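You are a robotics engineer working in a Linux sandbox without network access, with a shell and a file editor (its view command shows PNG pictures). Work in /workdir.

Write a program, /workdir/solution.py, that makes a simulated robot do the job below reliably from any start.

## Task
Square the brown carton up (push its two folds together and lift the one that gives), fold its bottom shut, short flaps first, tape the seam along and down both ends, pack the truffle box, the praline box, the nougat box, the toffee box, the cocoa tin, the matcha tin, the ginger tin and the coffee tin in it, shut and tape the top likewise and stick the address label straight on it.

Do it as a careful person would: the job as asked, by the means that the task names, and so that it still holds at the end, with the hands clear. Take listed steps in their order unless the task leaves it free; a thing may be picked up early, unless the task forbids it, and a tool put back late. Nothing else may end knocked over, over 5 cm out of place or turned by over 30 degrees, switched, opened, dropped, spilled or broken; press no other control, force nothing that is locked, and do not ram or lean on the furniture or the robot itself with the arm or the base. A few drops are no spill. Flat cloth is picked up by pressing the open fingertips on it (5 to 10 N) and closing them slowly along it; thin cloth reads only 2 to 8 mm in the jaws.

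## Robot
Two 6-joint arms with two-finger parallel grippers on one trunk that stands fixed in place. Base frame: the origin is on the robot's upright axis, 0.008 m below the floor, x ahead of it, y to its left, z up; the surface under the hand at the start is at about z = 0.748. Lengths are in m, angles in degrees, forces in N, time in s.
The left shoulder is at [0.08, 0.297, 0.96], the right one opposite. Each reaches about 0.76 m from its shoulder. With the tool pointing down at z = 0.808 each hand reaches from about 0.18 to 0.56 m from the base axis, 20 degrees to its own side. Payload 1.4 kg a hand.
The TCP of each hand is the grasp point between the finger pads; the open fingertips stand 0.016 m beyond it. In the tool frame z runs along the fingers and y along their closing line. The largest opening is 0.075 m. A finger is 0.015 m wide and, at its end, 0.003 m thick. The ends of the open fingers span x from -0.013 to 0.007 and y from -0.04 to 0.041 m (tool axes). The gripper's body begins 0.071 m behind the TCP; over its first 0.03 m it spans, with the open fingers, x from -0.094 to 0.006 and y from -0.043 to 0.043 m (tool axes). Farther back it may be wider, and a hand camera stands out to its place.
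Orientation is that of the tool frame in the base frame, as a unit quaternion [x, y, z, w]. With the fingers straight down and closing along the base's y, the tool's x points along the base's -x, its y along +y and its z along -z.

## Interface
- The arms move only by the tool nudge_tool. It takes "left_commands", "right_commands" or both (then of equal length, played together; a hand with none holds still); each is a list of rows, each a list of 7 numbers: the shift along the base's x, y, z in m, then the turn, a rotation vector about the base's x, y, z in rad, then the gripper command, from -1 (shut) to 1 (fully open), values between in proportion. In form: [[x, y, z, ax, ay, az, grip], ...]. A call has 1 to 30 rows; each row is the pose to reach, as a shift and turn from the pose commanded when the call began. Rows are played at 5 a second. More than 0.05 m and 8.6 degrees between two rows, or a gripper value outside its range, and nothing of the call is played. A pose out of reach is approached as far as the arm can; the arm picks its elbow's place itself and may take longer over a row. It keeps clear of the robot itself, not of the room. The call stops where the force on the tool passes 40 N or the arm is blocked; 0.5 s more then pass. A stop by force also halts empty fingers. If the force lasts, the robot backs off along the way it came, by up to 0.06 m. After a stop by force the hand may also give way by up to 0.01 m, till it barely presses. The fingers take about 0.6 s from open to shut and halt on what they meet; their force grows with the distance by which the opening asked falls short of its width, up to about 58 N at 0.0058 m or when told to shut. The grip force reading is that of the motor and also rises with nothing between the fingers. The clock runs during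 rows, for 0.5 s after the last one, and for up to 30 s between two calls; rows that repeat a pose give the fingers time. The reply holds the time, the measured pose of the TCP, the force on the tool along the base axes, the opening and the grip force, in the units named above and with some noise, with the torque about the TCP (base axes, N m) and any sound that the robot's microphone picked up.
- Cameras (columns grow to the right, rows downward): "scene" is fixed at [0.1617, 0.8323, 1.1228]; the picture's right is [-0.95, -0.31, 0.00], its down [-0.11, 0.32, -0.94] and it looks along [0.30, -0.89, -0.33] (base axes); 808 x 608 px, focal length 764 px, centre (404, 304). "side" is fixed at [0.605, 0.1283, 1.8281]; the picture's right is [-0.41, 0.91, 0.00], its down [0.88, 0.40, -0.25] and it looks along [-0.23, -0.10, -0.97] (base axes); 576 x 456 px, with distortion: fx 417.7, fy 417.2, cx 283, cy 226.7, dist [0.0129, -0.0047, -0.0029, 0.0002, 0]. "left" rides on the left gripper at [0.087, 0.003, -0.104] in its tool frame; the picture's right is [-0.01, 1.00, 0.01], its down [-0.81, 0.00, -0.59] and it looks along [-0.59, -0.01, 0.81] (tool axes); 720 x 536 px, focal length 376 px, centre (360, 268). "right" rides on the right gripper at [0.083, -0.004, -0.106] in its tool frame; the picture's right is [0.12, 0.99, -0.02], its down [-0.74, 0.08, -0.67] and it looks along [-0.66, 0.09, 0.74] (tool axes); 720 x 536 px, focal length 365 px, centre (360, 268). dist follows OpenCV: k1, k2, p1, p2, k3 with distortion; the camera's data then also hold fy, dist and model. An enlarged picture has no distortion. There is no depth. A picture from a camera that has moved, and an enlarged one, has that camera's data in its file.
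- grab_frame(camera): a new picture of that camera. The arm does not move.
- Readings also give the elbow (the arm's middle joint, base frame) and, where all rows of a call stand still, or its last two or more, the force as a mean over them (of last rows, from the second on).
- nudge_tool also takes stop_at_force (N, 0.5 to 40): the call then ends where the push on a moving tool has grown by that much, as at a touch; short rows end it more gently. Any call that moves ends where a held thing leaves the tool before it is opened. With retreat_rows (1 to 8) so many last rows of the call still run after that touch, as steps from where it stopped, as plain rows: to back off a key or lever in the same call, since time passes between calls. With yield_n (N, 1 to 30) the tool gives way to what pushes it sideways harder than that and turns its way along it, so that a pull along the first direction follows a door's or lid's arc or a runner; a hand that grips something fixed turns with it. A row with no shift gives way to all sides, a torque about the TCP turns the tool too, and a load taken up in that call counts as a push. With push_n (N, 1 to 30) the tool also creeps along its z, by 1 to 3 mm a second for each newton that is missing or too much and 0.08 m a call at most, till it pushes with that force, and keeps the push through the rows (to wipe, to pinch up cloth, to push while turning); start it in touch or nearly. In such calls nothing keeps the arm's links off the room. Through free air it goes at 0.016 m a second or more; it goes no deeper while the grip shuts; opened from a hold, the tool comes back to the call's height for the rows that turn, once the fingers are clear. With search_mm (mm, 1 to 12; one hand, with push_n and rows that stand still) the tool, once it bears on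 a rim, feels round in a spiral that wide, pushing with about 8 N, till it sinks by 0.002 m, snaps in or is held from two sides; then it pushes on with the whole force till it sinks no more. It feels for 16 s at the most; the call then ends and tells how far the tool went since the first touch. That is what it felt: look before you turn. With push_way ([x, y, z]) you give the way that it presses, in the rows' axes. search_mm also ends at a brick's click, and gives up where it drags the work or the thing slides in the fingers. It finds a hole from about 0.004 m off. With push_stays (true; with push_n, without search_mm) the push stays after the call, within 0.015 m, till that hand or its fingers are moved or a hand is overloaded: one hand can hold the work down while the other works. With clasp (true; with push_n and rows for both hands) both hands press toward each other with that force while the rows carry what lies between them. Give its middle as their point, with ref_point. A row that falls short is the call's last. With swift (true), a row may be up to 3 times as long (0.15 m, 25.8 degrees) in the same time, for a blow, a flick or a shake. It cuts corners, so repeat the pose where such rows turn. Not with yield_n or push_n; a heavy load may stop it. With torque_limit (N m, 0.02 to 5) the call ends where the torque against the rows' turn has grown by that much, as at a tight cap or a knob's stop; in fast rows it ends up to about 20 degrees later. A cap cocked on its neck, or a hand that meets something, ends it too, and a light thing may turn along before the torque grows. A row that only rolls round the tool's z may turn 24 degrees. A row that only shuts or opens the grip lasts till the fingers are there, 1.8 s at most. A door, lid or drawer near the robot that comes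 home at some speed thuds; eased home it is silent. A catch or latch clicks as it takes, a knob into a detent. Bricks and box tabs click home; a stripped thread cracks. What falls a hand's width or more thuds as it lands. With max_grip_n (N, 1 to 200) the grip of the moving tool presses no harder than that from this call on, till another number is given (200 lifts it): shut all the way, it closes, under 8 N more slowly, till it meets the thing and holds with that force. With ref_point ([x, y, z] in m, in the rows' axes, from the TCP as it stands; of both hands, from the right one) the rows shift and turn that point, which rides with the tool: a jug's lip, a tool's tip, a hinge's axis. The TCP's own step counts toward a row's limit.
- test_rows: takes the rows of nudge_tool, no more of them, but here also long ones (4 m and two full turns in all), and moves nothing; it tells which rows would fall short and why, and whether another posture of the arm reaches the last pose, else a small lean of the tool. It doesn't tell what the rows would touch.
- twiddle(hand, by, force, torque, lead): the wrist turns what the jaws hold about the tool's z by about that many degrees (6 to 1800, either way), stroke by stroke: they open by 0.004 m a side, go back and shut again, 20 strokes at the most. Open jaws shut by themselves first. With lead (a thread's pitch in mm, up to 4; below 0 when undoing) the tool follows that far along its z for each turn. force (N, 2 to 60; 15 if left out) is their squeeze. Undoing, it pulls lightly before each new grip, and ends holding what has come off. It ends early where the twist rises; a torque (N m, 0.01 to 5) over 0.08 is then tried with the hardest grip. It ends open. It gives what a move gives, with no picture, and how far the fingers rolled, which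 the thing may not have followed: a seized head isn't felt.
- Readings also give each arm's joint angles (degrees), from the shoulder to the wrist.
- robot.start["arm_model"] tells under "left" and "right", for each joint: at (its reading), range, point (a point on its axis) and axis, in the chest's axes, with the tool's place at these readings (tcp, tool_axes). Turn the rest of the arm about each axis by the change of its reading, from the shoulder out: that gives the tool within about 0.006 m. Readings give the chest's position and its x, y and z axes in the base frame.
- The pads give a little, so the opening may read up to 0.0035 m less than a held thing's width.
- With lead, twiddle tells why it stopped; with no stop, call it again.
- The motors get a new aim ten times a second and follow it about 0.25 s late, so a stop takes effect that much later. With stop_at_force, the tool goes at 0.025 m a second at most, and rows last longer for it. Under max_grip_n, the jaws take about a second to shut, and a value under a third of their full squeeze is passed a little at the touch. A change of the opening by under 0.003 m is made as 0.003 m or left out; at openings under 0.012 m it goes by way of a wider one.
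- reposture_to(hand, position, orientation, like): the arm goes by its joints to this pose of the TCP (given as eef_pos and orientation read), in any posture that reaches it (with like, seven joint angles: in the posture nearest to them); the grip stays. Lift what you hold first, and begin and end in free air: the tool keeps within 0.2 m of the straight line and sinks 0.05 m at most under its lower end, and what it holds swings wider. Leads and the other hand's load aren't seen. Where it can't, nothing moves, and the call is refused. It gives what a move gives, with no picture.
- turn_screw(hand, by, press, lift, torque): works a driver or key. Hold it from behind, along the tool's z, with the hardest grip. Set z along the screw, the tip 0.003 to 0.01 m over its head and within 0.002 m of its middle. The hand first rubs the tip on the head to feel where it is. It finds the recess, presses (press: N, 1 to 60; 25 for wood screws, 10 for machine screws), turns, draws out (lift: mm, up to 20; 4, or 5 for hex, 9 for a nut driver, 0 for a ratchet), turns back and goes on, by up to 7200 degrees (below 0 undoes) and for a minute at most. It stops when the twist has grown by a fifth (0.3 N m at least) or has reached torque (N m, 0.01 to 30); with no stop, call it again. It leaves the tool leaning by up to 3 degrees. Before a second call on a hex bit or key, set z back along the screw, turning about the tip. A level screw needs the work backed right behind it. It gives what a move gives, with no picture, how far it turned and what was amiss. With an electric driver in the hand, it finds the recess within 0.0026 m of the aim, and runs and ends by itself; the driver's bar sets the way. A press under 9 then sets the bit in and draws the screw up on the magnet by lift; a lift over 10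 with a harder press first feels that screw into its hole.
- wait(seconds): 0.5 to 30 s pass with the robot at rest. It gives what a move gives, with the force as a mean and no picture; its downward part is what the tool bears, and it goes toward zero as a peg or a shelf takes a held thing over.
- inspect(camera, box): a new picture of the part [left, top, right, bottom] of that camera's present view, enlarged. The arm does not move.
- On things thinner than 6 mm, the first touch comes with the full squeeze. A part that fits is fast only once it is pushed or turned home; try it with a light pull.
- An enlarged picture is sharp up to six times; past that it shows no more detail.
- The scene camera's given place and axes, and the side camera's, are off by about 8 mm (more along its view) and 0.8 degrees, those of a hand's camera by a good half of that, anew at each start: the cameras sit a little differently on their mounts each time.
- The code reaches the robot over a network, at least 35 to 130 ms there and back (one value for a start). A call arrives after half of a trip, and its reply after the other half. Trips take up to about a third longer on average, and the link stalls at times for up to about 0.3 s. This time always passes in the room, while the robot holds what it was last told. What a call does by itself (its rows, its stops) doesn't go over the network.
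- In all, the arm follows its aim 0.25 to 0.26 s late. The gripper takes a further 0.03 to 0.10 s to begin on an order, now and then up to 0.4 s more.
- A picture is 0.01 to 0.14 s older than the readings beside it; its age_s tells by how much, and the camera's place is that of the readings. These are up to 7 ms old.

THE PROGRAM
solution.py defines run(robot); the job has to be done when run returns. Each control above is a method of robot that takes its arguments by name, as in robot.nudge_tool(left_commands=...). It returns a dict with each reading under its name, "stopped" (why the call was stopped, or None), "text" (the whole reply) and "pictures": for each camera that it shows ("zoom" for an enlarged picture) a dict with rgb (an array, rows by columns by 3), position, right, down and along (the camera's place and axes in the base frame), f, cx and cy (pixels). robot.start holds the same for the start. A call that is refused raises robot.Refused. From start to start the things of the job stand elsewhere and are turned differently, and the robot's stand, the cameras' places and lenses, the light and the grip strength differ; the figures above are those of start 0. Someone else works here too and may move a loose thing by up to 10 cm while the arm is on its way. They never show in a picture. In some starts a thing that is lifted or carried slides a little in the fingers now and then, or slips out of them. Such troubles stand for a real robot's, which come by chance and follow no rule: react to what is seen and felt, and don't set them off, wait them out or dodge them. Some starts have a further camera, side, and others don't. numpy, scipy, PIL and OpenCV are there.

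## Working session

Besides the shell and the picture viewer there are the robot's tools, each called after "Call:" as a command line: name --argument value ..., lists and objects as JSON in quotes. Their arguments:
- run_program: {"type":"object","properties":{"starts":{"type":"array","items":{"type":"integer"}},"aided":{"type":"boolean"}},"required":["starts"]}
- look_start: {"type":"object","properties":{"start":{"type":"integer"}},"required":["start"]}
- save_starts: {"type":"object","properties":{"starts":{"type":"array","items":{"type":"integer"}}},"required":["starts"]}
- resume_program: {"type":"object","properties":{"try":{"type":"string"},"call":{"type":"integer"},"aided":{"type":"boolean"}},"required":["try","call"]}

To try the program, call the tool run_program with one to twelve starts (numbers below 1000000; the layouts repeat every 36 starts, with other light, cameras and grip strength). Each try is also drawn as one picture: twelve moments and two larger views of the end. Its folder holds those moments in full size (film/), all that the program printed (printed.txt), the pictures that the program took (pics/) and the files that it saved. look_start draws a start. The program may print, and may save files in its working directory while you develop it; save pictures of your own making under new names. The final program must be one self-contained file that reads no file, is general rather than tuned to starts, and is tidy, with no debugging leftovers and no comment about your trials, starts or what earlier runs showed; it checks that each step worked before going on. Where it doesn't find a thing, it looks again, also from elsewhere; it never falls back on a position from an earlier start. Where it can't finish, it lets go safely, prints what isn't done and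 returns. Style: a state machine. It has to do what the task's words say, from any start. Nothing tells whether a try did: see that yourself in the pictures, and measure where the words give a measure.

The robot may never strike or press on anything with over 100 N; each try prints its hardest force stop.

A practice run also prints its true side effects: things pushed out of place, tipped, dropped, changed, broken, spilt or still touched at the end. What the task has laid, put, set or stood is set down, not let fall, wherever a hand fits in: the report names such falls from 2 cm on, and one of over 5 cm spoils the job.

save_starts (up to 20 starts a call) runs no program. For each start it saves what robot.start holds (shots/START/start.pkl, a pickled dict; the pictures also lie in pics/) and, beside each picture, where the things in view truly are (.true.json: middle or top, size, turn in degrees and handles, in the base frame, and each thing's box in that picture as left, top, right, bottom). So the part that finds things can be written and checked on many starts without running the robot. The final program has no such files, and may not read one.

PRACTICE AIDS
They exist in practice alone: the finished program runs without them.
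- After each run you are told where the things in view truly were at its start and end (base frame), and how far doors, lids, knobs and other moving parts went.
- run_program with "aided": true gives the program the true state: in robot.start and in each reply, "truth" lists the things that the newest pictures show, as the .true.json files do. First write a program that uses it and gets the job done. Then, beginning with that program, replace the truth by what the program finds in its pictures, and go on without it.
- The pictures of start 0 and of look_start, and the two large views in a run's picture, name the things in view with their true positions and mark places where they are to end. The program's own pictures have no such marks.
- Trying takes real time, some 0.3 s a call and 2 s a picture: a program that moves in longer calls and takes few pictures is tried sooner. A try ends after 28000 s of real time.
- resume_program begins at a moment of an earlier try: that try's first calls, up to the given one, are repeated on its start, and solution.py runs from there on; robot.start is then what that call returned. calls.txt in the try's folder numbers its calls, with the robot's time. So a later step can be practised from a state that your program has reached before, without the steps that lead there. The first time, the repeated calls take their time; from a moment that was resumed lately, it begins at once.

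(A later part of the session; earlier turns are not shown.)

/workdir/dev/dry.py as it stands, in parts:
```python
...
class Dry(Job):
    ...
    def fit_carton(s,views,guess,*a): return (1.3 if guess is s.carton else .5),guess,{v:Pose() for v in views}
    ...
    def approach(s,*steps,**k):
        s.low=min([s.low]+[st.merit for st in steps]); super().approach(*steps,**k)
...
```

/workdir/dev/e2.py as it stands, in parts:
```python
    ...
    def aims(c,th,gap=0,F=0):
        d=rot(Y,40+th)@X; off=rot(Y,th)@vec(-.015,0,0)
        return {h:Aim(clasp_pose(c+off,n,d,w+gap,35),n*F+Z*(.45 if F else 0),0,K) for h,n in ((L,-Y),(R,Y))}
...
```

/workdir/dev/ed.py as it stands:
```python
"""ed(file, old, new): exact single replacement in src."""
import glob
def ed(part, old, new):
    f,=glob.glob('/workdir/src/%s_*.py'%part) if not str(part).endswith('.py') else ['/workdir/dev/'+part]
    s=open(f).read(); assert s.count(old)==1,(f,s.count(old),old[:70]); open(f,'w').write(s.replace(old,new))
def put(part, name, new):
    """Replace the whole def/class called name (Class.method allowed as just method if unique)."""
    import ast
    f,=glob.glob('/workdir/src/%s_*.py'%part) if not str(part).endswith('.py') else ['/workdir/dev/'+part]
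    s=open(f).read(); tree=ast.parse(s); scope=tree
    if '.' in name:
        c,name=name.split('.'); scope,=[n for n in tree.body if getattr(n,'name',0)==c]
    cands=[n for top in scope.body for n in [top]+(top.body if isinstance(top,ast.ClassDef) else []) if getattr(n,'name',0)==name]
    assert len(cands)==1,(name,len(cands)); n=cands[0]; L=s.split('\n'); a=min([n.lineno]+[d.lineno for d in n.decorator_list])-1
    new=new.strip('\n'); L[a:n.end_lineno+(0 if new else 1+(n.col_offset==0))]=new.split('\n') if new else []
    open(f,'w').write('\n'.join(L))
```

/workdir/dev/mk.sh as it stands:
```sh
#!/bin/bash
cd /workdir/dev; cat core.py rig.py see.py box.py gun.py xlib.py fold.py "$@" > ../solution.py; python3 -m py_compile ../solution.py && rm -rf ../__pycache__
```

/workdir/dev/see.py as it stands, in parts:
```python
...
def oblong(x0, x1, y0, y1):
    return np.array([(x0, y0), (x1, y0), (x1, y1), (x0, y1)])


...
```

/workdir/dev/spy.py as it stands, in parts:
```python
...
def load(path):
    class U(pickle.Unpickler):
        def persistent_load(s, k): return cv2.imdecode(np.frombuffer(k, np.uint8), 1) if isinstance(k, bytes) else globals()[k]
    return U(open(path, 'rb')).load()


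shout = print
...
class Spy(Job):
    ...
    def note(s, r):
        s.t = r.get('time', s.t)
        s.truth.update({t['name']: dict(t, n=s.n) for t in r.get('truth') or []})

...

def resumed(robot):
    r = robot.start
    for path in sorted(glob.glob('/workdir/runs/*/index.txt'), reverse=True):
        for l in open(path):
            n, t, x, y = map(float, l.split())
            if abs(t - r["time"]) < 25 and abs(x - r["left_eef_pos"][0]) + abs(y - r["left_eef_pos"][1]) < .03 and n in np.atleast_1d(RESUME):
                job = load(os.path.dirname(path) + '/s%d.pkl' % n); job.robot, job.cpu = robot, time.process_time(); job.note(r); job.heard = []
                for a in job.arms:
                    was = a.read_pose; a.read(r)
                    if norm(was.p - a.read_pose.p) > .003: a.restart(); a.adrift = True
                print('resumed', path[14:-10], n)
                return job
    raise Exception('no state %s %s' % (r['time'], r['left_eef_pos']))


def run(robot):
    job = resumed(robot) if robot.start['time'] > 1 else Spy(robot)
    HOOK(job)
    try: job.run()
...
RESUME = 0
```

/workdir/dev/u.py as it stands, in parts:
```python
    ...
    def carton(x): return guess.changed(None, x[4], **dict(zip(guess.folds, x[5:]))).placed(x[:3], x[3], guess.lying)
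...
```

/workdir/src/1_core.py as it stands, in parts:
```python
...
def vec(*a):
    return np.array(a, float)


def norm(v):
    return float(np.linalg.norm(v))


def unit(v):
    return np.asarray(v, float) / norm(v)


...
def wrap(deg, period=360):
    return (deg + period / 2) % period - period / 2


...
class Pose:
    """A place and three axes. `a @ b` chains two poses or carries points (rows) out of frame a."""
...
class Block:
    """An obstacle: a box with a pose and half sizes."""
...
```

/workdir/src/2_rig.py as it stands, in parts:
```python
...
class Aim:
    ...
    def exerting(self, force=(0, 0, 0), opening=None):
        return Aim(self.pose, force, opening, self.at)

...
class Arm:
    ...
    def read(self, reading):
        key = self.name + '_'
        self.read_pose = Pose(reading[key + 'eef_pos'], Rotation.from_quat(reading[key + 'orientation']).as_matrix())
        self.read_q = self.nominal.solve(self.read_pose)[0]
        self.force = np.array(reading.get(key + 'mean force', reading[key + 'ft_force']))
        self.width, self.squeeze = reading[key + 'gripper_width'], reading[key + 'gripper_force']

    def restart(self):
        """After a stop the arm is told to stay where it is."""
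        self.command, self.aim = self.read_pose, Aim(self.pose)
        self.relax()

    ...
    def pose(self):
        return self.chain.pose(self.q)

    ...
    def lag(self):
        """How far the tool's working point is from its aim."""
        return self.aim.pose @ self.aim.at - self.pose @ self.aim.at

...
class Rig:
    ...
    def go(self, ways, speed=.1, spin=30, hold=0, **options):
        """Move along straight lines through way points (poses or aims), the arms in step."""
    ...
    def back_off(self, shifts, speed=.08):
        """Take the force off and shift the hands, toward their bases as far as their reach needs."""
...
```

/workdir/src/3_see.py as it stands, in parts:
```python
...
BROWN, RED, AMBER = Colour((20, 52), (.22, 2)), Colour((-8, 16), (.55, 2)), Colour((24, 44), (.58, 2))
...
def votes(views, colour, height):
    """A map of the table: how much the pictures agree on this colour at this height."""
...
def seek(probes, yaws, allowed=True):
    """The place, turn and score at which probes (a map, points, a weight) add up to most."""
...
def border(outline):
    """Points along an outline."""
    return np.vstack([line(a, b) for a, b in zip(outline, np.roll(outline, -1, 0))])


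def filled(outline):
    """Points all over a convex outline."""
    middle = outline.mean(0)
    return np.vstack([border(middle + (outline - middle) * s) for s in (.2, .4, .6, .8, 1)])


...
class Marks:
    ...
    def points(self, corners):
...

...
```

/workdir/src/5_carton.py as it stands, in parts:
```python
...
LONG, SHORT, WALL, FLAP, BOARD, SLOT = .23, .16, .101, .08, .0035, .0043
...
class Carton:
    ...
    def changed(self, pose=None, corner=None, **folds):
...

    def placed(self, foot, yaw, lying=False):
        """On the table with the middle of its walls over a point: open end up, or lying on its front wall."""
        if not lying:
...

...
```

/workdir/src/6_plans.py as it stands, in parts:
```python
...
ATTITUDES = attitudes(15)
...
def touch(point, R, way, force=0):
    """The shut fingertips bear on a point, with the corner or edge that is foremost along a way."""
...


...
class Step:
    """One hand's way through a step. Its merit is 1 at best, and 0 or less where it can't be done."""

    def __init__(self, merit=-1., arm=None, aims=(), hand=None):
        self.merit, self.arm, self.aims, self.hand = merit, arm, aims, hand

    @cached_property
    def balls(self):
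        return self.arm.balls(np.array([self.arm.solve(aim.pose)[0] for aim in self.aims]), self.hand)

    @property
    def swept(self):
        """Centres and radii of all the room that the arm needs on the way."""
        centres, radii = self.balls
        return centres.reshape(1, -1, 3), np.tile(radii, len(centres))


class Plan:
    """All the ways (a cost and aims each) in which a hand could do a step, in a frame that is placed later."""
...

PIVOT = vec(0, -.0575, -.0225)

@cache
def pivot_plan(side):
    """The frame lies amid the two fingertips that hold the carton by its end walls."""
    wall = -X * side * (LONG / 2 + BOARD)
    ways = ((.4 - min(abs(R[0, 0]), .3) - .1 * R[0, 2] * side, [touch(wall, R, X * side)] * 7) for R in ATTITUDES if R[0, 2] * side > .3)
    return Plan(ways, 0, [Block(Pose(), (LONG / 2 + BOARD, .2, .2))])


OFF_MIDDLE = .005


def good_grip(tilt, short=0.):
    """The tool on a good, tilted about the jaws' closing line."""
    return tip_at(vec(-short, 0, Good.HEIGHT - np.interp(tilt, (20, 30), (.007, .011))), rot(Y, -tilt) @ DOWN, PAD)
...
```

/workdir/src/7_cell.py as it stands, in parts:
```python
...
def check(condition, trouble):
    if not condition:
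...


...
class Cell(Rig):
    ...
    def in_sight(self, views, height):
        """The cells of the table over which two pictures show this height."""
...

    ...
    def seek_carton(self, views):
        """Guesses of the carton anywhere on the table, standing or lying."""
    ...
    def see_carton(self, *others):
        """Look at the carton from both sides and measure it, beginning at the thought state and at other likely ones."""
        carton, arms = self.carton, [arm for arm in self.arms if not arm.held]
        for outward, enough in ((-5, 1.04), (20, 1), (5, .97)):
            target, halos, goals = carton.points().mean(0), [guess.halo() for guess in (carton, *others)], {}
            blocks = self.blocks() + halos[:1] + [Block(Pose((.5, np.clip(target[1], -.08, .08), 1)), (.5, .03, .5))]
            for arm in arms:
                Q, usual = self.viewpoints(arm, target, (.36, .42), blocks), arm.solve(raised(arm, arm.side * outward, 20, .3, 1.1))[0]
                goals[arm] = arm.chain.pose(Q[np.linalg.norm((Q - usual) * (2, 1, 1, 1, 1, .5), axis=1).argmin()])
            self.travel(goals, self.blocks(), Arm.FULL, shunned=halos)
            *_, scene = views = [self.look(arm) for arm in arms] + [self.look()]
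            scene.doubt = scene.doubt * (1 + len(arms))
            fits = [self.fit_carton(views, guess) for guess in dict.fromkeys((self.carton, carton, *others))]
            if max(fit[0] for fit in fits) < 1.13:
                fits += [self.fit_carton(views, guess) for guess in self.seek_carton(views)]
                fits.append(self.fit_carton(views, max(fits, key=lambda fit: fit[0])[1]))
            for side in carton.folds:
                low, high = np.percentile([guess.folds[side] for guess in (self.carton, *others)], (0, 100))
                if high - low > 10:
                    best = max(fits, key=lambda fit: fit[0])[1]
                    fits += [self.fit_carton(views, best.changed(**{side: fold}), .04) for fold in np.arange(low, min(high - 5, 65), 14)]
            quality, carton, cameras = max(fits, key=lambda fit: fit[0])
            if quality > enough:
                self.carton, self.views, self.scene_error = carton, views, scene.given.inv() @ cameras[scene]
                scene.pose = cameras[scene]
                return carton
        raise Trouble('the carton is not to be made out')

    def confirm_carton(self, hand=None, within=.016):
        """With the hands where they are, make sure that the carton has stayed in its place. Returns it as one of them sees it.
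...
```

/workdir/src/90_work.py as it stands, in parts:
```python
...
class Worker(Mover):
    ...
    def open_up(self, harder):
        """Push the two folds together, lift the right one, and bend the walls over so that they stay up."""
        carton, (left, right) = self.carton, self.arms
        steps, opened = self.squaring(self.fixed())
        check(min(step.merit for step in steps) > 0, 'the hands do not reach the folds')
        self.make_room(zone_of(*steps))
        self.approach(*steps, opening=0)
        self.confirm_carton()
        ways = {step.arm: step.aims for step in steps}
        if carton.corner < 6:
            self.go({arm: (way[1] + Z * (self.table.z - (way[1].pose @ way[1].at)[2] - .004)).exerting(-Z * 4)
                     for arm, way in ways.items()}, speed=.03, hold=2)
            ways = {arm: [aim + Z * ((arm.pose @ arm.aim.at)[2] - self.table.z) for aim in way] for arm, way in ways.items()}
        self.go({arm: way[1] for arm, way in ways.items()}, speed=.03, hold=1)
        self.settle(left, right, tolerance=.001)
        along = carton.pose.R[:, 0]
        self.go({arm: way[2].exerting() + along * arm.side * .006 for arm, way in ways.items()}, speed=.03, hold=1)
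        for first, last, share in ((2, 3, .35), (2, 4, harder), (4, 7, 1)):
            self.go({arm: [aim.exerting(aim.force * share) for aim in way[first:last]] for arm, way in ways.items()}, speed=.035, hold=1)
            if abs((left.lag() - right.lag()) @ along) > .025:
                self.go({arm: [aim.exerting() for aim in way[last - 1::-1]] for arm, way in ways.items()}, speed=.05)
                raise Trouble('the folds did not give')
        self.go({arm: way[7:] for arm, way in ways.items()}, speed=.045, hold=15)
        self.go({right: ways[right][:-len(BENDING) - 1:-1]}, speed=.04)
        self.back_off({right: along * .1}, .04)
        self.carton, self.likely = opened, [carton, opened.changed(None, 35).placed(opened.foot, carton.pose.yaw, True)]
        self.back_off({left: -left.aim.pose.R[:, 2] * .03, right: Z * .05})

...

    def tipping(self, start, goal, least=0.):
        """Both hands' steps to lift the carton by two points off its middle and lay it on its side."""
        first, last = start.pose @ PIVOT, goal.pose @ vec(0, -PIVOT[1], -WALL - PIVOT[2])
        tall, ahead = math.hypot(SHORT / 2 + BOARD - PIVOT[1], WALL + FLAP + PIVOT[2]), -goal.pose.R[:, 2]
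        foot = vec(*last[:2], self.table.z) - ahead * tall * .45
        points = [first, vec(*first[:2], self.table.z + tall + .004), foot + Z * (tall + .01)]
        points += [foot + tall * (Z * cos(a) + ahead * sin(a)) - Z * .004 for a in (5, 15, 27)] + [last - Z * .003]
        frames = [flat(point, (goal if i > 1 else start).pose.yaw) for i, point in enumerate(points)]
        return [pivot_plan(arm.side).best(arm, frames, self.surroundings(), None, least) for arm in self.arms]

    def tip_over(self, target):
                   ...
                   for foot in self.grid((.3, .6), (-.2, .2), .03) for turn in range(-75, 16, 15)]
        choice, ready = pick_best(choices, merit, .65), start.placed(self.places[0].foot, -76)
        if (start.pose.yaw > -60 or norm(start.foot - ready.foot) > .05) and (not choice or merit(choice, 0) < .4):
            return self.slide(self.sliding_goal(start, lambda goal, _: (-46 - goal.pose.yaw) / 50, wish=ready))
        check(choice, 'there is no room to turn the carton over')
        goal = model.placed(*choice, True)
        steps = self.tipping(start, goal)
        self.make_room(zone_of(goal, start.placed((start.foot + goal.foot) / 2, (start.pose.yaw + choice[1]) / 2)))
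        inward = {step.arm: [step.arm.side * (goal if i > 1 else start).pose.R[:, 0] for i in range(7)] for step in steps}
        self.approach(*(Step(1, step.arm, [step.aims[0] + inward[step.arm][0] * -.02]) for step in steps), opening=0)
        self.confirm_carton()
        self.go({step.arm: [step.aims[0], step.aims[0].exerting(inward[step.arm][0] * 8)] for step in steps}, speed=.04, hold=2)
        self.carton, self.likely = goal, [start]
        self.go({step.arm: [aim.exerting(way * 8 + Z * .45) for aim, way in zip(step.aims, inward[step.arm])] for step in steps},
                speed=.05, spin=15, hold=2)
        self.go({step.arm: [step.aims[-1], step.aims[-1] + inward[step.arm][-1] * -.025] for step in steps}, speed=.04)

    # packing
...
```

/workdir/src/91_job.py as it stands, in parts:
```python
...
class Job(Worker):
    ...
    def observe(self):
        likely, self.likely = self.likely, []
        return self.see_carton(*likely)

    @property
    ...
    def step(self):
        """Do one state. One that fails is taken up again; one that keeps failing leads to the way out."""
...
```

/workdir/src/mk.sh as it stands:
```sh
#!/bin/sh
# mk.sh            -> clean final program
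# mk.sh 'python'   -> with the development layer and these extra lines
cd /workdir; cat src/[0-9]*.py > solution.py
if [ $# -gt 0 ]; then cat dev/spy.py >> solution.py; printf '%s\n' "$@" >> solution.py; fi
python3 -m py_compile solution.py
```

```bash
cd /workdir; dev/q <<'E'
from ed import *
ed(6,"PIVOT = vec(0, -.0575, -.0225)","PIVOT = vec(0, -.055, -.04)")
ed(90,"""        inward = {step.arm: [step.arm.side * (goal if i > 1 else start).pose.R[:, 0] for i in range(7)] for step in steps}
        self.approach(*(Step(1, step.arm, [step.aims[0] + inward[step.arm][0] * -.02]) for step in steps), opening=0)
        self.confirm_carton()
        self.go({step.arm: [step.aims[0], step.aims[0].exerting(inward[step.arm][0] * 8)] for step in steps}, speed=.04, hold=2)
        self.carton, self.likely = goal, [start]
        self.go({step.arm: [aim.exerting(way * 8 + Z * .45) for aim, way in zip(step.aims, inward[step.arm])] for step in steps},
                speed=.05, spin=15, hold=2)
        self.go({step.arm: [step.aims[-1], step.aims[-1] + inward[step.arm][-1] * -.025] for step in steps}, speed=.04)
""","""        self.approach(*steps, opening=0)
        self.confirm_carton()
        self.go({step.arm: step.aims[1:3] for step in steps}, speed=.03, hold=2)
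        self.carton, self.likely = goal, [start]
        for part in (slice(3, 4), slice(4, 5), slice(5, None)):
            self.go({step.arm: step.aims[part] for step in steps}, speed=.05, spin=15, hold=1)
            along = unit(self.left.aim.force * (1, 1, 0))
            overshoot = (self.right.lag() - self.left.lag()) @ along
            if overshoot > .035:
                break
        self.back_off({arm: along * arm.side * -.025 for arm in self.arms}, .04)
        check(overshoot <= .035, 'the carton has slipped from the fingertips')
""")
ed(90,"""        points = [first, vec(*first[:2], self.table.z + tall + .004), foot + Z * (tall + .01)]""",
"""        points = [first] * 3 + [vec(*first[:2], self.table.z + tall + .004), foot + Z * (tall + .01)]""")
ed(90,"(goal if i > 1 else start).pose.yaw) for i, point","(goal if i > 3 else start).pose.yaw) for i, point")
put(6,'pivot_plan','''@cache
def pivot_plan(side):
    """The frame lies amid the two fingertips that hold the carton by its end walls. They come beside it, touch it, then press."""
    inward = X * side

    def way(R):
        aim = touch(-inward * (LONG / 2 + BOARD), R, inward)
        return [aim + inward * -.02, aim + inward * .006] + [aim.exerting(inward * 9 + Z * .45)] * 7

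    ways = ((.4 - min(abs(R[0, 0]), .3) - .1 * R[0, 2] * side, way(R)) for R in ATTITUDES if R[0, 2] * side > .3)
    return Plan(ways, 0, [Block(Pose(), (LONG / 2 + BOARD - .004, .2, .2))])
''')
put(7,'Cell.seek_carton','''    def seek_carton(self, views, carton):
        """Guesses of such a carton anywhere on the table, standing or lying."""
        rigid, guesses = carton.closed or min(carton.folds.values()) > 45, []
        for lying, corner in ((False, 90), (True, 90))[:1 + carton.closed] if rigid else ((False, 80), (True, 75), (True, 35), (True, 3)):
            model = carton.changed(None, corner).placed(vec(0, 0, 0), 0, lying)
            high = model.points().max(0)
            brown, outline = votes(views, BROWN, self.table.z + high[2] * .6), oblong(-1, 1, -1, 1) * high[:2]
            probes, allowed = [(brown, filled(outline * .85), 1), (brown, border(outline * 1.2), -.5)], self.in_sight(views, high[2] * .6)
            for yaws in np.arange(-180, 0, 6).reshape(5 if corner > 45 else 3, -1):
                place, yaw, _ = seek(probes, yaws, allowed)
                guesses.append(model.placed(place + Z * self.table.z, carton.pose.yaw + wrap(yaw - carton.pose.yaw, 180), lying))
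        return guesses
''')
ed(7,"""                fits += [self.fit_carton(views, guess) for guess in self.seek_carton(views)]
""","""                kinds = {guess.closed: guess for guess in (*others, self.carton)}.values()
                fits += [self.fit_carton(views, guess) for kind in kinds for guess in self.seek_carton(views, kind)]
""")
ed(91,"""        likely, self.likely = self.likely, []
        return self.see_carton(*likely)
""","""        carton, self.likely = self.see_carton(*self.likely), []
        return carton
""")
E
grep -n -B2 -A3 "def pivot_plan" src/6_plans.py; grep -n "seek_carton\|PIVOT\|pivot_plan" src/*.py dev/*.py; cat src/8_moving.py | sed -n 150,355p
```

```text
274-
275-@cache
276:def pivot_plan(side):
277-    """The frame lies amid the two fingertips that hold the carton by its end walls. They come beside it, touch it, then press."""
278-    inward = X * side
279-
src/6_plans.py:272:PIVOT = vec(0, -.055, -.04)
src/6_plans.py:276:def pivot_plan(side):
src/7_cell.py:176:    def seek_carton(self, views, carton):
src/7_cell.py:204:                fits += [self.fit_carton(views, guess) for kind in kinds for guess in self.seek_carton(views, kind)]
src/90_work.py:352:        first, last = start.pose @ PIVOT, goal.pose @ vec(0, -PIVOT[1], -WALL - PIVOT[2])
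src/90_work.py:353:        tall, ahead = math.hypot(SHORT / 2 + BOARD - PIVOT[1], WALL + FLAP + PIVOT[2]), -goal.pose.R[:, 2]
src/90_work.py:358:        return [pivot_plan(arm.side).best(arm, frames, self.surroundings(), None, least) for arm in self.arms]
        free, origin = np.ones(CELLS.shape[:2], np.uint8), CELLS[0, 0, :2]
        for x, y, _, radius in (zone[zone[:, 2] - zone[:, 3] < self.table.z + .08] - (*origin, 0, 0)) / CELL:
            cv2.circle(free, (round(y), round(x)), round(radius), 0, -1)
        far = cv2.distanceTransform(free, cv2.DIST_L2, 5) * CELL
        return lambda points: far[tuple(np.moveaxis(np.clip((points[..., :2] - origin) / CELL + .5, 0, vec(*far.shape) - 1).astype(int), -1, 0))]

    # the tape gun

    def gun_step(self, pose, reverse, cartons=()):
        return gun_plan(reverse).best(self.right, pose, self.blocks(self.gun) + [block for carton in cartons for block in carton.blocks()])

    def take_gun(self, reverse):
        step = self.gun_step(self.gun.pose, reverse)
        check(step.merit > 0, 'the hand cannot get at the tape gun')
        self.grasp(self.gun, step, .045, 200)
        self.gun_home, self.roller = self.gun_home or self.gun.pose, self.see_roller() if reverse else None
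        self.lift(self.right)

    def see_roller(self):
        """Where in the tool's frame the roller of the gripped gun is seen to be."""
        arm, view = self.right, self.look(self.right)
        hand = arm.pose
        fit = max((Fit(lambda x: self.gun.solids(hand @ twist(x) @ arm.grip.inv()), (0, 0, 0, 0, sag, 0), (.003, .001, .003, .01, .12, .01),
                       [view], (40, 28, 18, 12, 8, 5, 4, 3)) for sag in (0, -.1, .1)), key=lambda fit: fit.share)
        return twist(fit.x) @ arm.grip.inv() @ Gun.ROLLER

    def nudge_gun(self):
        """Push the gun ahead until the hand has room at its handle."""
        arm, gun = self.right, self.gun
        far = next((far for far in (.02, .03, .04, .05, .06, .08) if self.gun_step(gun.pose @ Pose(X * (far - .008)), False).merit > .3), None)
        step = nudging_plan(far).best(arm, gun.pose, self.blocks(gun)) if far else Step()
        check(step.merit > 0, 'the hand cannot get at the tape gun')
        self.approach(step, opening=0)
        slip = self.confirm(gun, arm)
        self.gun_home = self.gun_home or gun.pose
        _, behind, ahead = (aim.within(slip) for aim in step.aims)
        self.go({arm: [behind, ahead.exerting(gun.pose.R[:, 0] * 2)]}, speed=.04, hold=1)
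        self.settle(arm, tolerance=.004, tries=1)
        self.back_off({arm: Z * .06 - gun.pose.R[:, 0] * .02})
        self.relocate(gun, arm, gun.pose @ Pose(X * far))

    def gun_spot(self, zone, grips):
        """A free place for the gun in which the hand reaches it with these grips."""
        blocks, gun, choices = self.blocks(self.gun)[1:] + ROBOT, self.gun, []
        handles, needed, wanted = self.grid((.16, .6), (-.8, .1), .015), self.clearance(zone), self.clearance(self.reserved)
        for yaw in range(-180, 180, 8):
            R = rot(Z, yaw)
            places = handles - R @ vec(-.03, 0, 0)
            reach = np.min([self.right.chain.solve_all(places + R @ grip.p + Z * z, np.tile(R @ grip.R, (len(places), 1, 1)))[1]
                            for grip in map(gun_grip, grips) for z in (0, .06)], 0)
            places, reach = places[reach > 4], reach[reach > 4]
            centres = places[:, None] + gun.BALLS[:, :3] @ R.T
            free = np.min([(block.distance(centres) - gun.BALLS[:, 3]).min(1) for block in blocks], 0)
            worth = np.min([np.minimum(reach / 16, 1), (free - .004) / .02, (self.table.inside(centres[:, :15]).min(1) - .01) / .03,
                            ((needed(centres) - gun.BALLS[:, 3]).min(1) - .012) / .025], 0)
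            worth *= np.clip((wanted(centres) - gun.BALLS[:, 3]).min(1) / .025, .3, 1)
            worth *= 1 - np.linalg.norm(places - gun.pose.p, axis=1) * .4 - (places[:, 1] + .8) * .4
            choices += [(w, Pose(place, R)) for w, place in zip(worth, places) if w > 0]
        return pick_best(choices, lambda pose, _: min(self.gun_step(pose, reverse, self.places).merit for reverse in grips))

    def turn_gun(self, zone=NOWHERE):
        """Lay the gun where it can be taken either way round, or at least out of the way."""
        turned = self.gun_spot(zone, (False, True))
        spot = turned or self.gun_spot(zone, (False,))
        check(spot, 'there is no room to lay the tape gun')
        ahead, reverse = (self.gun_step(self.gun.pose, reverse).merit > .1 for reverse in (False, True))
        reverse = bool(reverse and turned and not ahead)
        if not ahead and not reverse:
            self.nudge_gun()
        self.take_gun(reverse)
        self.lay_gun(spot)
        self.gun_turned = bool(turned)

    def home_for_gun(self, carton):
        """The gun's own place, or one close by that the hand has more room at, and its merit with the carton here."""
        blocks, column = self.fixed() + carton.blocks(), [Block(flat(carton.foot, carton.pose.yaw), (LONG / 2, SHORT / 2, 1))]

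        def merit(pose, least=0.):
            balls = self.gun.balls(pose)
            room = min(gap_to(balls[:, :3], balls[:, 3], column) / .04, gap_to(balls[:, :3], balls[:, 3], blocks[1:]) / .01)
            return min(room, gun_plan(False).best(self.right, pose, blocks, None, least).merit) if room > least else 0

        pose = pick_best([(1 - norm((x, y)) * 20 - abs(turn) / 50, self.gun_home @ flat((x, y, 0), turn)) for x, y, turn in product(
            (-.01, 0, .01, .02, .03), (-.01, 0, .01), (-16, -8, 0, 8, 16))], merit, .6)
        return pose, merit(pose) if pose else 0

    def lay_gun(self, pose):
        arm = self.right
        self.put_down(Step(1, arm, [Aim(pose @ arm.grip + Z * z) for z in (.045, 0)], arm.hand()), .045)

    # the carton

    def carrying(self, carton, goal, least=0.):
        """The best pinch of a flap by which the carton gets to a goal, and the carton on that way."""
        leads = (20, 20, 20, 20, 16, 10, 0) if carton.lying else (0,) * 5
        shares = np.linspace(0, 1, len(leads))
        stages = [between(carton, goal, share, .008 * carton.lying * (0 < share < 1)) for share in shares]
        blocks, frames = self.surroundings(), [stage.pose for stage in stages[:1] + stages]
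        room = min(min(gap_to(stage.points(), 0, blocks[1:] + ROBOT) for stage in stages[1:]) / .015, 1)
        if room <= least:
            return Step(), stages
        step = finest(pinch_plan(side, round(carton.corner), leads).best(arm, frames, blocks, None, least)
                      for arm in self.arms for side in (('back',) if carton.lying else SIDES + ENDS * carton.closed)
                      if abs(carton.folds[side]) < 25)
        step.merit = min(step.merit, room)
        return step, stages

    def goal_toward(self, carton, target):
        """Where to stand the carton next: at the target if one carry gets it there, else as near as can be."""
        choices = [(1 - abs(wrap(yaw - carton.pose.yaw)) / 900, (target.foot, yaw)) for yaw in (target.pose.yaw, target.pose.yaw + 180)]
        choices += [(.45 - norm(foot - target.foot) - abs(wrap(yaw - target.pose.yaw, 180)) / 500, (foot, yaw))
                    for foot in self.grid((.28, .58), (-.2, .2), .04) for yaw in carton.pose.yaw + np.arange(-60, 61, 20)]

        def merit(choice, least):
            goal = carton.placed(*choice)
            room = self.room_for(goal)
            return room if room <= least else min(room, self.carrying(carton, goal, least)[0].merit)

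        choice = pick_best(choices, merit, .7)
        return choice and carton.placed(*choice)

    def fit_for_standing(self, carton, target, least=0.):
        """How well a lying carton can be stood up, at best right at the target."""
        goals = ((1, target.foot, target.pose.yaw), (.7, carton.foot + carton.pose.R[:, 2] * .03, carton.pose.yaw))
        return max(worth * self.carrying(carton, carton.placed(foot, yaw), least)[0].merit for worth, foot, yaw in goals)

    def sliding(self, start, goal, least=0.):
        frames = [flat(carton.foot, carton.pose.yaw) for carton in (between(start, goal, share) for share in (0, 0, 0, 0, .25, .5, .75, 1))]
        blocks = self.table.blocks(.011) + self.surroundings()[1:]
        shape = round(start.corner), start.lying, start.closed, *(round(fold / 45) * 45 for fold in start.folds.values())
        return max(([sliding_plan(arm.side, arm.side * across, *shape).best(arm, frames, blocks, None, least) for arm in self.arms]
                    for across in ((0,) if start.lying else (1, -1))), key=lambda steps: min(step.merit for step in steps))

    def sliding_goal(self, start, fitness, scope=1, wish=None):
        """A fit place to which both hands can slide the carton, as near as can be to its start or to a wish."""
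        wish = wish or start

        def merit(choice, least):
            goal = start.placed(*choice, start.lying)
            value = self.room_for(goal)
            if value > least:
                value = min(value, fitness(goal, least))
            return min(value, *(step.merit * 1.5 for step in self.sliding(start, goal, least / 1.5))) if value > least else value

        choice = pick_best([(1 - (norm(foot - wish.foot) * 2 + abs(turn) / 150) / scope, (foot, wish.pose.yaw + turn))
                            for foot in self.grid((.34, .56), (-.16, .2), .03 * scope) for turn in range(-30 * scope, 16, 15)], merit, .6)
        check(choice, 'there is no room to slide the carton to')
        return start.placed(*choice, start.lying)

    def next_rest(self, carton, target, care=1.):
        """Where the carton goes next on its way to a target, and the steps and stages of that move."""
        if carton.lying and self.fit_for_standing(carton, target) < .4 * care:
            goal = self.sliding_goal(carton, lambda goal, least: self.fit_for_standing(goal, target, least / .75) * .75)
            return goal, self.sliding(carton, goal), [between(carton, goal, share) for share in (.3, .6, 1)]
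        goal = self.goal_toward(carton, target)
        check(goal, 'the hands cannot carry the carton from where it is')
        step, stages = self.carrying(carton, goal)
        return goal, [step], stages[1:]

    def slide(self, goal):
        """Take the carton between both hands and slide it over the table."""
        steps = self.sliding(self.carton, goal)
        check(min(step.merit for step in steps) > 0, 'the hands cannot slide the carton')
        self.make_room(zone_of(*steps, goal, between(self.carton, goal, .5)))
        self.approach(*steps, opening=0 if goal.lying else .04)
        self.confirm_carton()
        self.carton, self.likely = goal, [self.carton]
        self.go({step.arm: step.aims[1:4] for step in steps}, speed=.04, hold=1)
        self.go({step.arm: step.aims[4:] for step in steps}, speed=.05, spin=15, hold=1)
        inward = {arm: unit(arm.aim.force * (1, 1, 0)) for arm in self.arms}
        for _ in range(0 if goal.lying else 2):
            give = np.mean([arm.lag() @ inward[arm] for arm in self.arms])
            for arm in self.arms:
                arm.urge((arm.lag() - inward[arm] * give) * (.8, .8, 0))
            self.play({arm: [arm.aim] * 2 for arm in self.arms})
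        self.back_off({arm: Z * .01 - inward[arm] * (.025 if goal.lying else .035) for arm in self.arms})

    def pinch(self, *steps):
        self.approach(*steps, opening=.045)
        self.confirm_carton()
        self.go({step.arm: step.aims[1] for step in steps}, speed=.06, hold=1)
        self.settle(*(step.arm for step in steps), tolerance=.003)
        for arm in (step.arm for step in steps):
            if self.carton.lying:
                self.nip(arm, arm.aim + Z * .045 * norm(arm.aim.pose.R[:2, 1]))
            else:
                self.jaws(arm, 0, hold=4, max_grip_n=200)
            check(arm.width < .008, 'the flap is not in the jaws')

    def unpinch(self, *arms):
        self.go({arm: arm.aim.exerting(opening=.035) for arm in arms}, hold=3)
        self.back_off({arm: Z * .03 - arm.aim.pose.R[:, 2] * .03 for arm in arms}, .06)

    def carry_toward(self, target, care):
        """Take the carton by a flap and stand it at the target, or else bring it nearer to that."""
        goal, steps, stages = self.next_rest(self.carton, target, care)
        if goal.lying:
            return self.slide(goal)
        step, = steps
        self.make_room(zone_of(step, *stages))
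        self.pinch(step)
        self.carton, self.likely = goal.facing(target.pose.yaw), [self.carton]
        stopped = self.go({step.arm: step.aims[2:]}, speed=.07, spin=20, hold=2)
        self.settle(step.arm, tolerance=.004, tries=1)
        self.unpinch(step.arm)
        check(not stopped, f'the carton was not carried all the way: {stopped}')
```

```bash
cd /workdir; dev/q <<'E'
from ed import *
ed(90,"""        self.carton, self.likely = goal, [start]
        for part in (slice(3, 4), slice(4, 5), slice(5, None)):
            self.go({step.arm: step.aims[part] for step in steps}, speed=.05, spin=15, hold=1)
            along = unit(self.left.aim.force * (1, 1, 0))
            overshoot = (self.right.lag() - self.left.lag()) @ along
            if overshoot > .035:
                break
        self.back_off({arm: along * arm.side * -.025 for arm in self.arms}, .04)
        check(overshoot <= .035, 'the carton has slipped from the fingertips')
""","""        self.carton, self.likely, least = goal, [start], norm(self.span) - .016
        for part in (slice(3, 4), slice(4, 5), slice(5, None)):
            if norm(self.span) > least:
                self.go({step.arm: step.aims[part] for step in steps}, speed=.05, spin=15, hold=1)
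        held = norm(self.span) > least
        self.back_off({arm: unit(self.span) * arm.side * .028 for arm in self.arms}, .04)
        check(held, 'the carton has slipped from the fingertips')
""")
ed(90,"""    def tipping(self, start""","""    @property
    def span(self):
        \"\"\"The way from the right fingertips to the left ones.\"\"\"
        return self.left.pose @ self.left.aim.at - self.right.pose @ self.right.aim.at

    def tipping(self, start""")
E
src/mk.sh "RESUME=(422,446)" "def UNTIL(job): return job.state in ('set_up','pack') or sum(job.failures.values())>3"
```

```text
(no output)
```

Call:
resume_program --try "105_start44" --call 422 --aided true

```text
start 44: the program crashed; ended at 677 s after 0 calls; force stops 0; side effects: none; picture: runs/106_start44/film.png
truly, at the start (base frame, m): brown carton middle [0.399, 0.064, 0.74], turned -88.0 degrees; truffle box middle [0.6, 0.08, 0.756], turned -122.0 degrees; brown carton inside top [0.354, 0.063, 0.821], turned -88.0 degrees; praline box middle [0.437, 0.245, 0.756], turned 19.0 degrees; nougat box middle [0.423, 0.346, 0.756], turned 177.0 degrees; toffee box middle [0.564, 0.366, 0.756], turned -136.0 degrees; cocoa tin middle [0.559, 0.254, 0.756], turned 16.0 degrees; matcha tin middle [0.376, 0.425, 0.756], turned -114.0 degrees; ginger tin middle [0.499, 0.442, 0.756], turned -62.0 degrees; coffee tin middle [0.357, 0.261, 0.756], turned -71.0 degrees; address label middle [0.607, -0.437, 0.813], turned -118.0 degrees; brown carton back bottom flap middle [0.313, -0.099, 0.749], turned to 0.0 degrees (shut 90.0, open 0.0); brown carton front bottom flap middle [0.308, 0.061, 0.74], turned to 0.0 degrees (shut 90.0, open 0.0); brown carton left bottom flap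 middle [0.31, 0.096, 0.746], turned to 0.0 degrees (shut 90.0, open 0.0); brown carton right bottom flap middle [0.318, -0.134, 0.742], turned to -0.0 degrees (shut 90.0, open 0.0); brown carton back wall middle [0.404, -0.096, 0.749], turned to 178.0 degrees (shut 90.0, open 0.0)
truly, at the end (base frame, m): brown carton middle [0.505, -0.107, 0.869], turned 106.0 degrees; truffle box middle [0.43, 0.522, 0.756], turned -150.0 degrees; brown carton inside top [0.426, -0.129, 0.914], turned 106.0 degrees; praline box middle [0.328, 0.516, 0.756], turned 39.0 degrees; nougat box middle [0.423, 0.346, 0.756], turned 177.0 degrees; toffee box middle [0.564, 0.366, 0.756], turned -136.0 degrees; cocoa tin middle [0.297, 0.424, 0.756], turned 44.0 degrees; matcha tin middle [0.376, 0.425, 0.756], turned -114.0 degrees; ginger tin middle [0.499, 0.442, 0.756], turned -62.0 degrees; coffee tin middle [0.333, 0.353, 0.756], turned -62.0 degrees; address label middle [0.608, -0.439, 0.813], turned -120.0 degrees; brown carton right wall middle [0.393, -0.014, 0.869], turned to 87.6 degrees (shut 90.0, open 0.0); brown carton back bottom flap middle [0.385, -0.135, 0.92], turned to 90.3 degrees (shut 90.0, open 0.0); brown carton left bottom flap middle [0.448, -0.199, 0.912], turned to 96.2 degrees (shut 90.0, open 0.0); brown carton back wall middle [0.346, -0.146, 0.869], turned to 92.4 degrees (shut 90.0, open 0.0); brown carton left wall middle [0.458, -0.239, 0.869], turned to 87.6 degrees (shut 90.0, open 0.0)
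truly, parts that move: brown carton back bottom flap turns from 90 (shut) to 0 (open) degrees: 0 at the start, -11.1 to 90.3 on the way, 90.3 at the end; brown carton front bottom flap turns from 90 (shut) to 0 (open) degrees: 0 at the start, 0 to 90.4 on the way, 90.3 at the end; brown carton left bottom flap turns from 90 (shut) to 0 (open) degrees: 0 at the start, -0.1 to 163.9 on the way, 96.2 at the end; brown carton right bottom flap turns from 90 (shut) to 0 (open) degrees: -0 at the start, -0 to 155.8 on the way, 90.6 at the end; brown carton back wall turns from 90 (shut) to 0 (open) degrees: 178 at the start, 85.5 to 178 on the way, 92.4 at the end; brown carton right wall turns from 90 (shut) to 0 (open) degrees: 2 at the start, 2 to 128.7 on the way, 87.6 at the end; brown carton back top flap turns from 90 (shut) to 0 (open) degrees: 0 at the start, 0 to 0 on the way, 0 at the end; brown carton left wall turns from 90 (shut) to 0 (open) degrees: 2 at the start, 2 to 135 on the way, 87.6 at the end
Traceback (most recent call last):
  File "solution.py", line 3097, in run
    job = resumed(robot) if robot.start['time'] > 1 else Spy(robot)
          ~~~~~~~^^^^^^^
  File "solution.py", line 3093, in resumed
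    raise Exception('no state %s %s' % (r['time'], r['left_eef_pos']))
Exception: no state 677.2 [0.419, 0.0489, 0.9858]
```

Call:
resume_program --try "105_start46" --call 446 --aided true

```text
start 46: the program crashed; ended at 726 s after 0 calls; force stops 0; side effects: none; picture: runs/107_start46/film.png
truly, at the start (base frame, m): brown carton middle [0.46, 0.055, 0.749], turned -106.0 degrees; truffle box middle [0.579, 0.232, 0.765], turned -113.0 degrees; brown carton inside top [0.417, 0.067, 0.831], turned -106.0 degrees; praline box middle [0.667, 0.122, 0.765], turned 25.0 degrees; nougat box middle [0.604, 0.381, 0.765], turned 164.0 degrees; toffee box middle [0.453, 0.398, 0.765], turned -33.0 degrees; cocoa tin middle [0.467, 0.235, 0.766], turned 67.0 degrees; matcha tin middle [0.664, 0.214, 0.766], turned 126.0 degrees; ginger tin middle [0.639, -0.02, 0.766], turned 118.0 degrees; coffee tin middle [0.536, 0.469, 0.766], turned -29.0 degrees; address label middle [0.586, -0.502, 0.822], turned -94.0 degrees; brown carton back bottom flap middle [0.328, -0.073, 0.759], turned to 0.0 degrees (shut 90.0, open 0.0); brown carton front bottom flap middle [0.373, 0.081, 0.749], turned to 0.0 degrees (shut 90.0, open 0.0); brown carton back wall middle [0.415, -0.099, 0.759], turned to 178.0 degrees (shut 90.0, open 0.0); brown carton left bottom flap middle [0.386, 0.113, 0.756], turned to 0.0 degrees (shut 90.0, open 0.0); brown carton left wall middle [0.47, 0.089, 0.756], turned to 2.0 degrees (shut 90.0, open 0.0)
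truly, at the end (base frame, m): brown carton middle [0.515, -0.112, 0.879], turned 105.0 degrees; truffle box middle [0.579, 0.232, 0.765], turned -113.0 degrees; brown carton inside top [0.436, -0.133, 0.923], turned 105.0 degrees; praline box middle [0.521, 0.349, 0.765], turned 37.0 degrees; nougat box middle [0.432, 0.32, 0.765], turned 94.0 degrees; toffee box middle [0.453, 0.398, 0.765], turned -33.0 degrees; cocoa tin middle [0.374, 0.482, 0.766], turned 102.0 degrees; matcha tin middle [0.447, 0.51, 0.766], turned 153.0 degrees; ginger tin middle [0.359, 0.358, 0.766], turned 133.0 degrees; coffee tin middle [0.536, 0.469, 0.766], turned -29.0 degrees; address label middle [0.586, -0.502, 0.822], turned -94.0 degrees; brown carton back bottom flap middle [0.394, -0.137, 0.929], turned to 90.2 degrees (shut 90.0, open 0.0); brown carton left bottom flap middle [0.456, -0.203, 0.926], turned to 90.0 degrees (shut 90.0, open 0.0); brown carton back wall middle [0.355, -0.148, 0.879], turned to 92.4 degrees (shut 90.0, open 0.0); brown carton right bottom flap middle [0.414, -0.057, 0.925], turned to 90.9 degrees (shut 90.0, open 0.0); brown carton right wall middle [0.405, -0.017, 0.879], turned to 87.6 degrees (shut 90.0, open 0.0)
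truly, parts that move: brown carton back bottom flap turns from 90 (shut) to 0 (open) degrees: 0 at the start, -14.9 to 90.3 on the way, 90.2 at the end; brown carton front bottom flap turns from 90 (shut) to 0 (open) degrees: 0 at the start, 0 to 90.3 on the way, 90.3 at the end; brown carton back wall turns from 90 (shut) to 0 (open) degrees: 178 at the start, 45 to 178 on the way, 92.4 at the end; brown carton left bottom flap turns from 90 (shut) to 0 (open) degrees: 0 at the start, -0.3 to 157.2 on the way, 90 at the end; brown carton left wall turns from 90 (shut) to 0 (open) degrees: 2 at the start, 2 to 135 on the way, 87.6 at the end; brown carton back top flap turns from 90 (shut) to 0 (open) degrees: 0 at the start, -1.1 to 4.5 on the way, 1.7 at the end; brown carton left top flap turns from 90 (shut) to 0 (open) degrees: 0 at the start, -1 to 0 on the way, -1 at the end; brown carton front top flap turns from 90 (shut) to 0 (open) degrees: 0 at the start, 0 to 1.9 on the way, 1.7 at the end
Traceback (most recent call last):
  File "solution.py", line 3097, in run
    job = resumed(robot) if robot.start['time'] > 1 else Spy(robot)
          ~~~~~~~^^^^^^^
  File "solution.py", line 3093, in resumed
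    raise Exception('no state %s %s' % (r['time'], r['left_eef_pos']))
Exception: no state 725.5 [0.3461, 0.0831, 1.034]
```

```bash
cd /workdir; grep "^42[0-9] \|^41[0-9] " runs/105_start44/index.txt; grep "^44[0-9] " runs/105_start46/index.txt; sed -n 418,425p runs/105_start44/calls.txt | cut -c1-150;  sed -n 443,448p runs/105_start46/calls.txt | cut -c1-150
```

```text
417 669.20 0.4906 0.0472
441 717.40 0.4887 0.0458
418 676.1 s nudge_tool
419 676.9 s nudge_tool
420 677.0 s grab_frame
421 677.1 s grab_frame
422 677.2 s grab_frame
423 684.5 s nudge_tool
424 685.3 s nudge_tool
425 685.3 s grab_frame
443 725.3 s nudge_tool
444 725.3 s grab_frame
445 725.4 s grab_frame
446 725.5 s grab_frame
447 731.6 s nudge_tool
448 732.6 s nudge_tool
```

```bash
cd /workdir; dev/q <<'E'
from ed import *
put('spy.py','resumed','''def resumed(robot):
    """RESUME = run numbers, e.g. '105'. Takes the last state saved before the resumed call."""
    r, found = robot.start, []
    for d in glob.glob('/workdir/runs/%s_start*' % RESUME):
        calls = [(abs(float(l.split()[1]) - r['time']), int(l.split()[0])) for l in open(d + '/calls.txt') if l[0].isdigit()]
        dt, call = min(calls, key=lambda k: (round(k[0], 2), -k[1]))
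        n = max((k for k in (int(l.split()[0]) for l in open(d + '/index.txt')) if k <= call), default=None)
        if n and dt < 25:
            job = load(d + '/s%d.pkl' % n)
            found.append((norm(np.array(job.left.model['tcp']) - r['arm_model']['left']['tcp']) + norm(np.array(job.right.model['tcp']) - r['arm_model']['right']['tcp']) + dt * 1e-3 if 'arm_model' in r else dt, d, n, job))
    _, d, n, job = min(found, key=lambda k: k[0])
    job.robot, job.cpu = robot, time.process_time(); job.note(r); job.heard = []
    for a in job.arms:
        was = a.read_pose; a.read(r)
        if norm(was.p - a.read_pose.p) > .003: a.restart(); a.adrift = True
    shout('resumed', d[14:], n)
    return job
''')
E
head -3 runs/105_start44/calls.txt; grep -l " 677.2 s" runs/105_*/calls.txt;  grep -l " 725.5 s" runs/105_*/calls.txt
src/mk.sh "RESUME='105'" "def UNTIL(job): return job.state in ('set_up','pack') or sum(job.failures.values())>3"; sed -i "s#'/workdir/runs/%s_start\*' % RESUME#'/workdir/runs/' + RESUME#; s#RESUME = run numbers, e.g. '105'#RESUME = folder pattern, e.g. '105_start4[46]'#" dev/spy.py; src/mk.sh "RESUME='105_start4[46]'" "def UNTIL(job): return job.state in ('set_up','pack') or sum(job.failures.values())>3"
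```

```text
1 2.4 s nudge_tool
2 2.5 s grab_frame
3 2.6 s grab_frame
runs/105_start44/calls.txt
runs/105_start46/calls.txt
runs/105_start47/calls.txt
```

Call:
resume_program --try "105_start44" --call 422 --aided true

```text
start 44: the program ran to its end; ended at 708 s after 21 calls; force stops 0; side effects: none; picture: runs/108_start44/film.png
truly, at the start (base frame, m): brown carton middle [0.399, 0.064, 0.74], turned -88.0 degrees; truffle box middle [0.6, 0.08, 0.756], turned -122.0 degrees; brown carton inside top [0.354, 0.063, 0.821], turned -88.0 degrees; praline box middle [0.437, 0.245, 0.756], turned 19.0 degrees; nougat box middle [0.423, 0.346, 0.756], turned 177.0 degrees; toffee box middle [0.564, 0.366, 0.756], turned -136.0 degrees; cocoa tin middle [0.559, 0.254, 0.756], turned 16.0 degrees; matcha tin middle [0.376, 0.425, 0.756], turned -114.0 degrees; ginger tin middle [0.499, 0.442, 0.756], turned -62.0 degrees; coffee tin middle [0.357, 0.261, 0.756], turned -71.0 degrees; address label middle [0.607, -0.437, 0.813], turned -118.0 degrees; brown carton back bottom flap middle [0.313, -0.099, 0.749], turned to 0.0 degrees (shut 90.0, open 0.0); brown carton front bottom flap middle [0.308, 0.061, 0.74], turned to 0.0 degrees (shut 90.0, open 0.0); brown carton left bottom flap middle [0.31, 0.096, 0.746], turned to 0.0 degrees (shut 90.0, open 0.0); brown carton right bottom flap middle [0.318, -0.134, 0.742], turned to -0.0 degrees (shut 90.0, open 0.0); brown carton back wall middle [0.404, -0.096, 0.749], turned to 178.0 degrees (shut 90.0, open 0.0)
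truly, at the end (base frame, m): brown carton middle [0.456, -0.129, 0.74], turned 107.0 degrees; truffle box middle [0.43, 0.522, 0.756], turned -150.0 degrees; brown carton inside top [0.499, -0.116, 0.821], turned 107.0 degrees; praline box middle [0.328, 0.516, 0.756], turned 39.0 degrees; nougat box middle [0.423, 0.346, 0.756], turned 177.0 degrees; toffee box middle [0.564, 0.366, 0.756], turned -136.0 degrees; cocoa tin middle [0.297, 0.424, 0.756], turned 44.0 degrees; matcha tin middle [0.376, 0.425, 0.756], turned -114.0 degrees; ginger tin middle [0.499, 0.442, 0.756], turned -62.0 degrees; coffee tin middle [0.333, 0.353, 0.756], turned -62.0 degrees; address label middle [0.608, -0.439, 0.813], turned -120.0 degrees; brown carton back top flap middle [0.367, -0.149, 0.903], turned to 0.1 degrees (shut 90.0, open 0.0); brown carton left top flap middle [0.406, -0.263, 0.822], turned to -0.3 degrees (shut 90.0, open 0.0); brown carton back wall middle [0.455, -0.122, 0.903], turned to 92.4 degrees (shut 90.0, open 0.0); brown carton right wall middle [0.422, -0.014, 0.821], turned to 87.6 degrees (shut 90.0, open 0.0); brown carton right top flap middle [0.338, -0.039, 0.821], turned to -0.1 degrees (shut 90.0, open 0.0)
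truly, parts that move: brown carton back bottom flap turns from 90 (shut) to 0 (open) degrees: 0 at the start, 0 to 90.3 on the way, 90.3 at the end; brown carton front bottom flap turns from 90 (shut) to 0 (open) degrees: 0 at the start, 0 to 0 on the way, 0 at the end; brown carton left bottom flap turns from 90 (shut) to 0 (open) degrees: 0 at the start, 0 to 96.2 on the way, 94.8 at the end; brown carton right bottom flap turns from 90 (shut) to 0 (open) degrees: -0 at the start, -0 to 90.6 on the way, 90.6 at the end; brown carton back wall turns from 90 (shut) to 0 (open) degrees: 178 at the start, 92.4 to 178 on the way, 92.4 at the end; brown carton right wall turns from 90 (shut) to 0 (open) degrees: 87.6 at the start, 87.6 to 87.6 on the way, 87.6 at the end; brown carton left wall turns from 90 (shut) to 0 (open) degrees: 87.6 at the start, 87.6 to 87.6 on the way, 87.6 at the end; brown carton right top flap turns from 90 (shut) to 0 (open) degrees: -0.1 at the start, -0.1 to -0.1 on the way, -0.1 at the end
resumed 105_start44 417
done 3 {} 438
```

Call:
resume_program --try "105_start46" --call 446 --aided true

```text
start 46: the program ran to its end; ended at 794 s after 37 calls; force stops 0; side effects: none; picture: runs/109_start46/film.png
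truly, at the start (base frame, m): brown carton middle [0.46, 0.055, 0.749], turned -106.0 degrees; truffle box middle [0.579, 0.232, 0.765], turned -113.0 degrees; brown carton inside top [0.417, 0.067, 0.831], turned -106.0 degrees; praline box middle [0.667, 0.122, 0.765], turned 25.0 degrees; nougat box middle [0.604, 0.381, 0.765], turned 164.0 degrees; toffee box middle [0.453, 0.398, 0.765], turned -33.0 degrees; cocoa tin middle [0.467, 0.235, 0.766], turned 67.0 degrees; matcha tin middle [0.664, 0.214, 0.766], turned 126.0 degrees; ginger tin middle [0.639, -0.02, 0.766], turned 118.0 degrees; coffee tin middle [0.536, 0.469, 0.766], turned -29.0 degrees; address label middle [0.586, -0.502, 0.822], turned -94.0 degrees; brown carton back bottom flap middle [0.328, -0.073, 0.759], turned to 0.0 degrees (shut 90.0, open 0.0); brown carton front bottom flap middle [0.373, 0.081, 0.749], turned to 0.0 degrees (shut 90.0, open 0.0); brown carton back wall middle [0.415, -0.099, 0.759], turned to 178.0 degrees (shut 90.0, open 0.0); brown carton left bottom flap middle [0.386, 0.113, 0.756], turned to 0.0 degrees (shut 90.0, open 0.0); brown carton left wall middle [0.47, 0.089, 0.756], turned to 2.0 degrees (shut 90.0, open 0.0)
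truly, at the end (base frame, m): brown carton middle [0.438, -0.113, 0.749], turned 122.0 degrees; truffle box middle [0.579, 0.232, 0.765], turned -113.0 degrees; brown carton inside top [0.476, -0.09, 0.831], turned 122.0 degrees; praline box middle [0.521, 0.349, 0.765], turned 37.0 degrees; nougat box middle [0.432, 0.32, 0.765], turned 94.0 degrees; toffee box middle [0.453, 0.398, 0.765], turned -33.0 degrees; cocoa tin middle [0.374, 0.482, 0.766], turned 102.0 degrees; matcha tin middle [0.447, 0.51, 0.766], turned 153.0 degrees; ginger tin middle [0.359, 0.358, 0.766], turned 133.0 degrees; coffee tin middle [0.536, 0.469, 0.766], turned -29.0 degrees; address label middle [0.586, -0.502, 0.822], turned -94.0 degrees; brown carton back top flap middle [0.357, -0.156, 0.912], turned to 1.2 degrees (shut 90.0, open 0.0); brown carton right wall middle [0.375, -0.011, 0.831], turned to 87.7 degrees (shut 90.0, open 0.0); brown carton right bottom flap middle [0.436, -0.021, 0.832], turned to 90.0 degrees (shut 90.0, open 0.0); brown carton back wall middle [0.435, -0.108, 0.913], turned to 92.3 degrees (shut 90.0, open 0.0); brown carton back bottom flap middle [0.478, -0.082, 0.872], turned to 90.2 degrees (shut 90.0, open 0.0)
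truly, parts that move: brown carton back bottom flap turns from 90 (shut) to 0 (open) degrees: 0 at the start, 0 to 90.2 on the way, 90.2 at the end; brown carton front bottom flap turns from 90 (shut) to 0 (open) degrees: 0 at the start, 0 to 0 on the way, 0 at the end; brown carton back wall turns from 90 (shut) to 0 (open) degrees: 178 at the start, 92.3 to 178 on the way, 92.3 at the end; brown carton left bottom flap turns from 90 (shut) to 0 (open) degrees: 0 at the start, 0 to 90 on the way, 90 at the end; brown carton left wall turns from 90 (shut) to 0 (open) degrees: 2 at the start, 2 to 87.7 on the way, 87.7 at the end; brown carton right bottom flap turns from 90 (shut) to 0 (open) degrees: 90.9 at the start, 90 to 90.9 on the way, 90 at the end; brown carton right wall turns from 90 (shut) to 0 (open) degrees: 87.6 at the start, 87.6 to 87.7 on the way, 87.7 at the end; brown carton right top flap turns from 90 (shut) to 0 (open) degrees: 0.6 at the start, 0.6 to 0.6 on the way, 0.6 at the end
resumed 105_start46 441
done 3 {('tape', 2, 0): 1, ('turn_over', 3, 0): 1} 478
```

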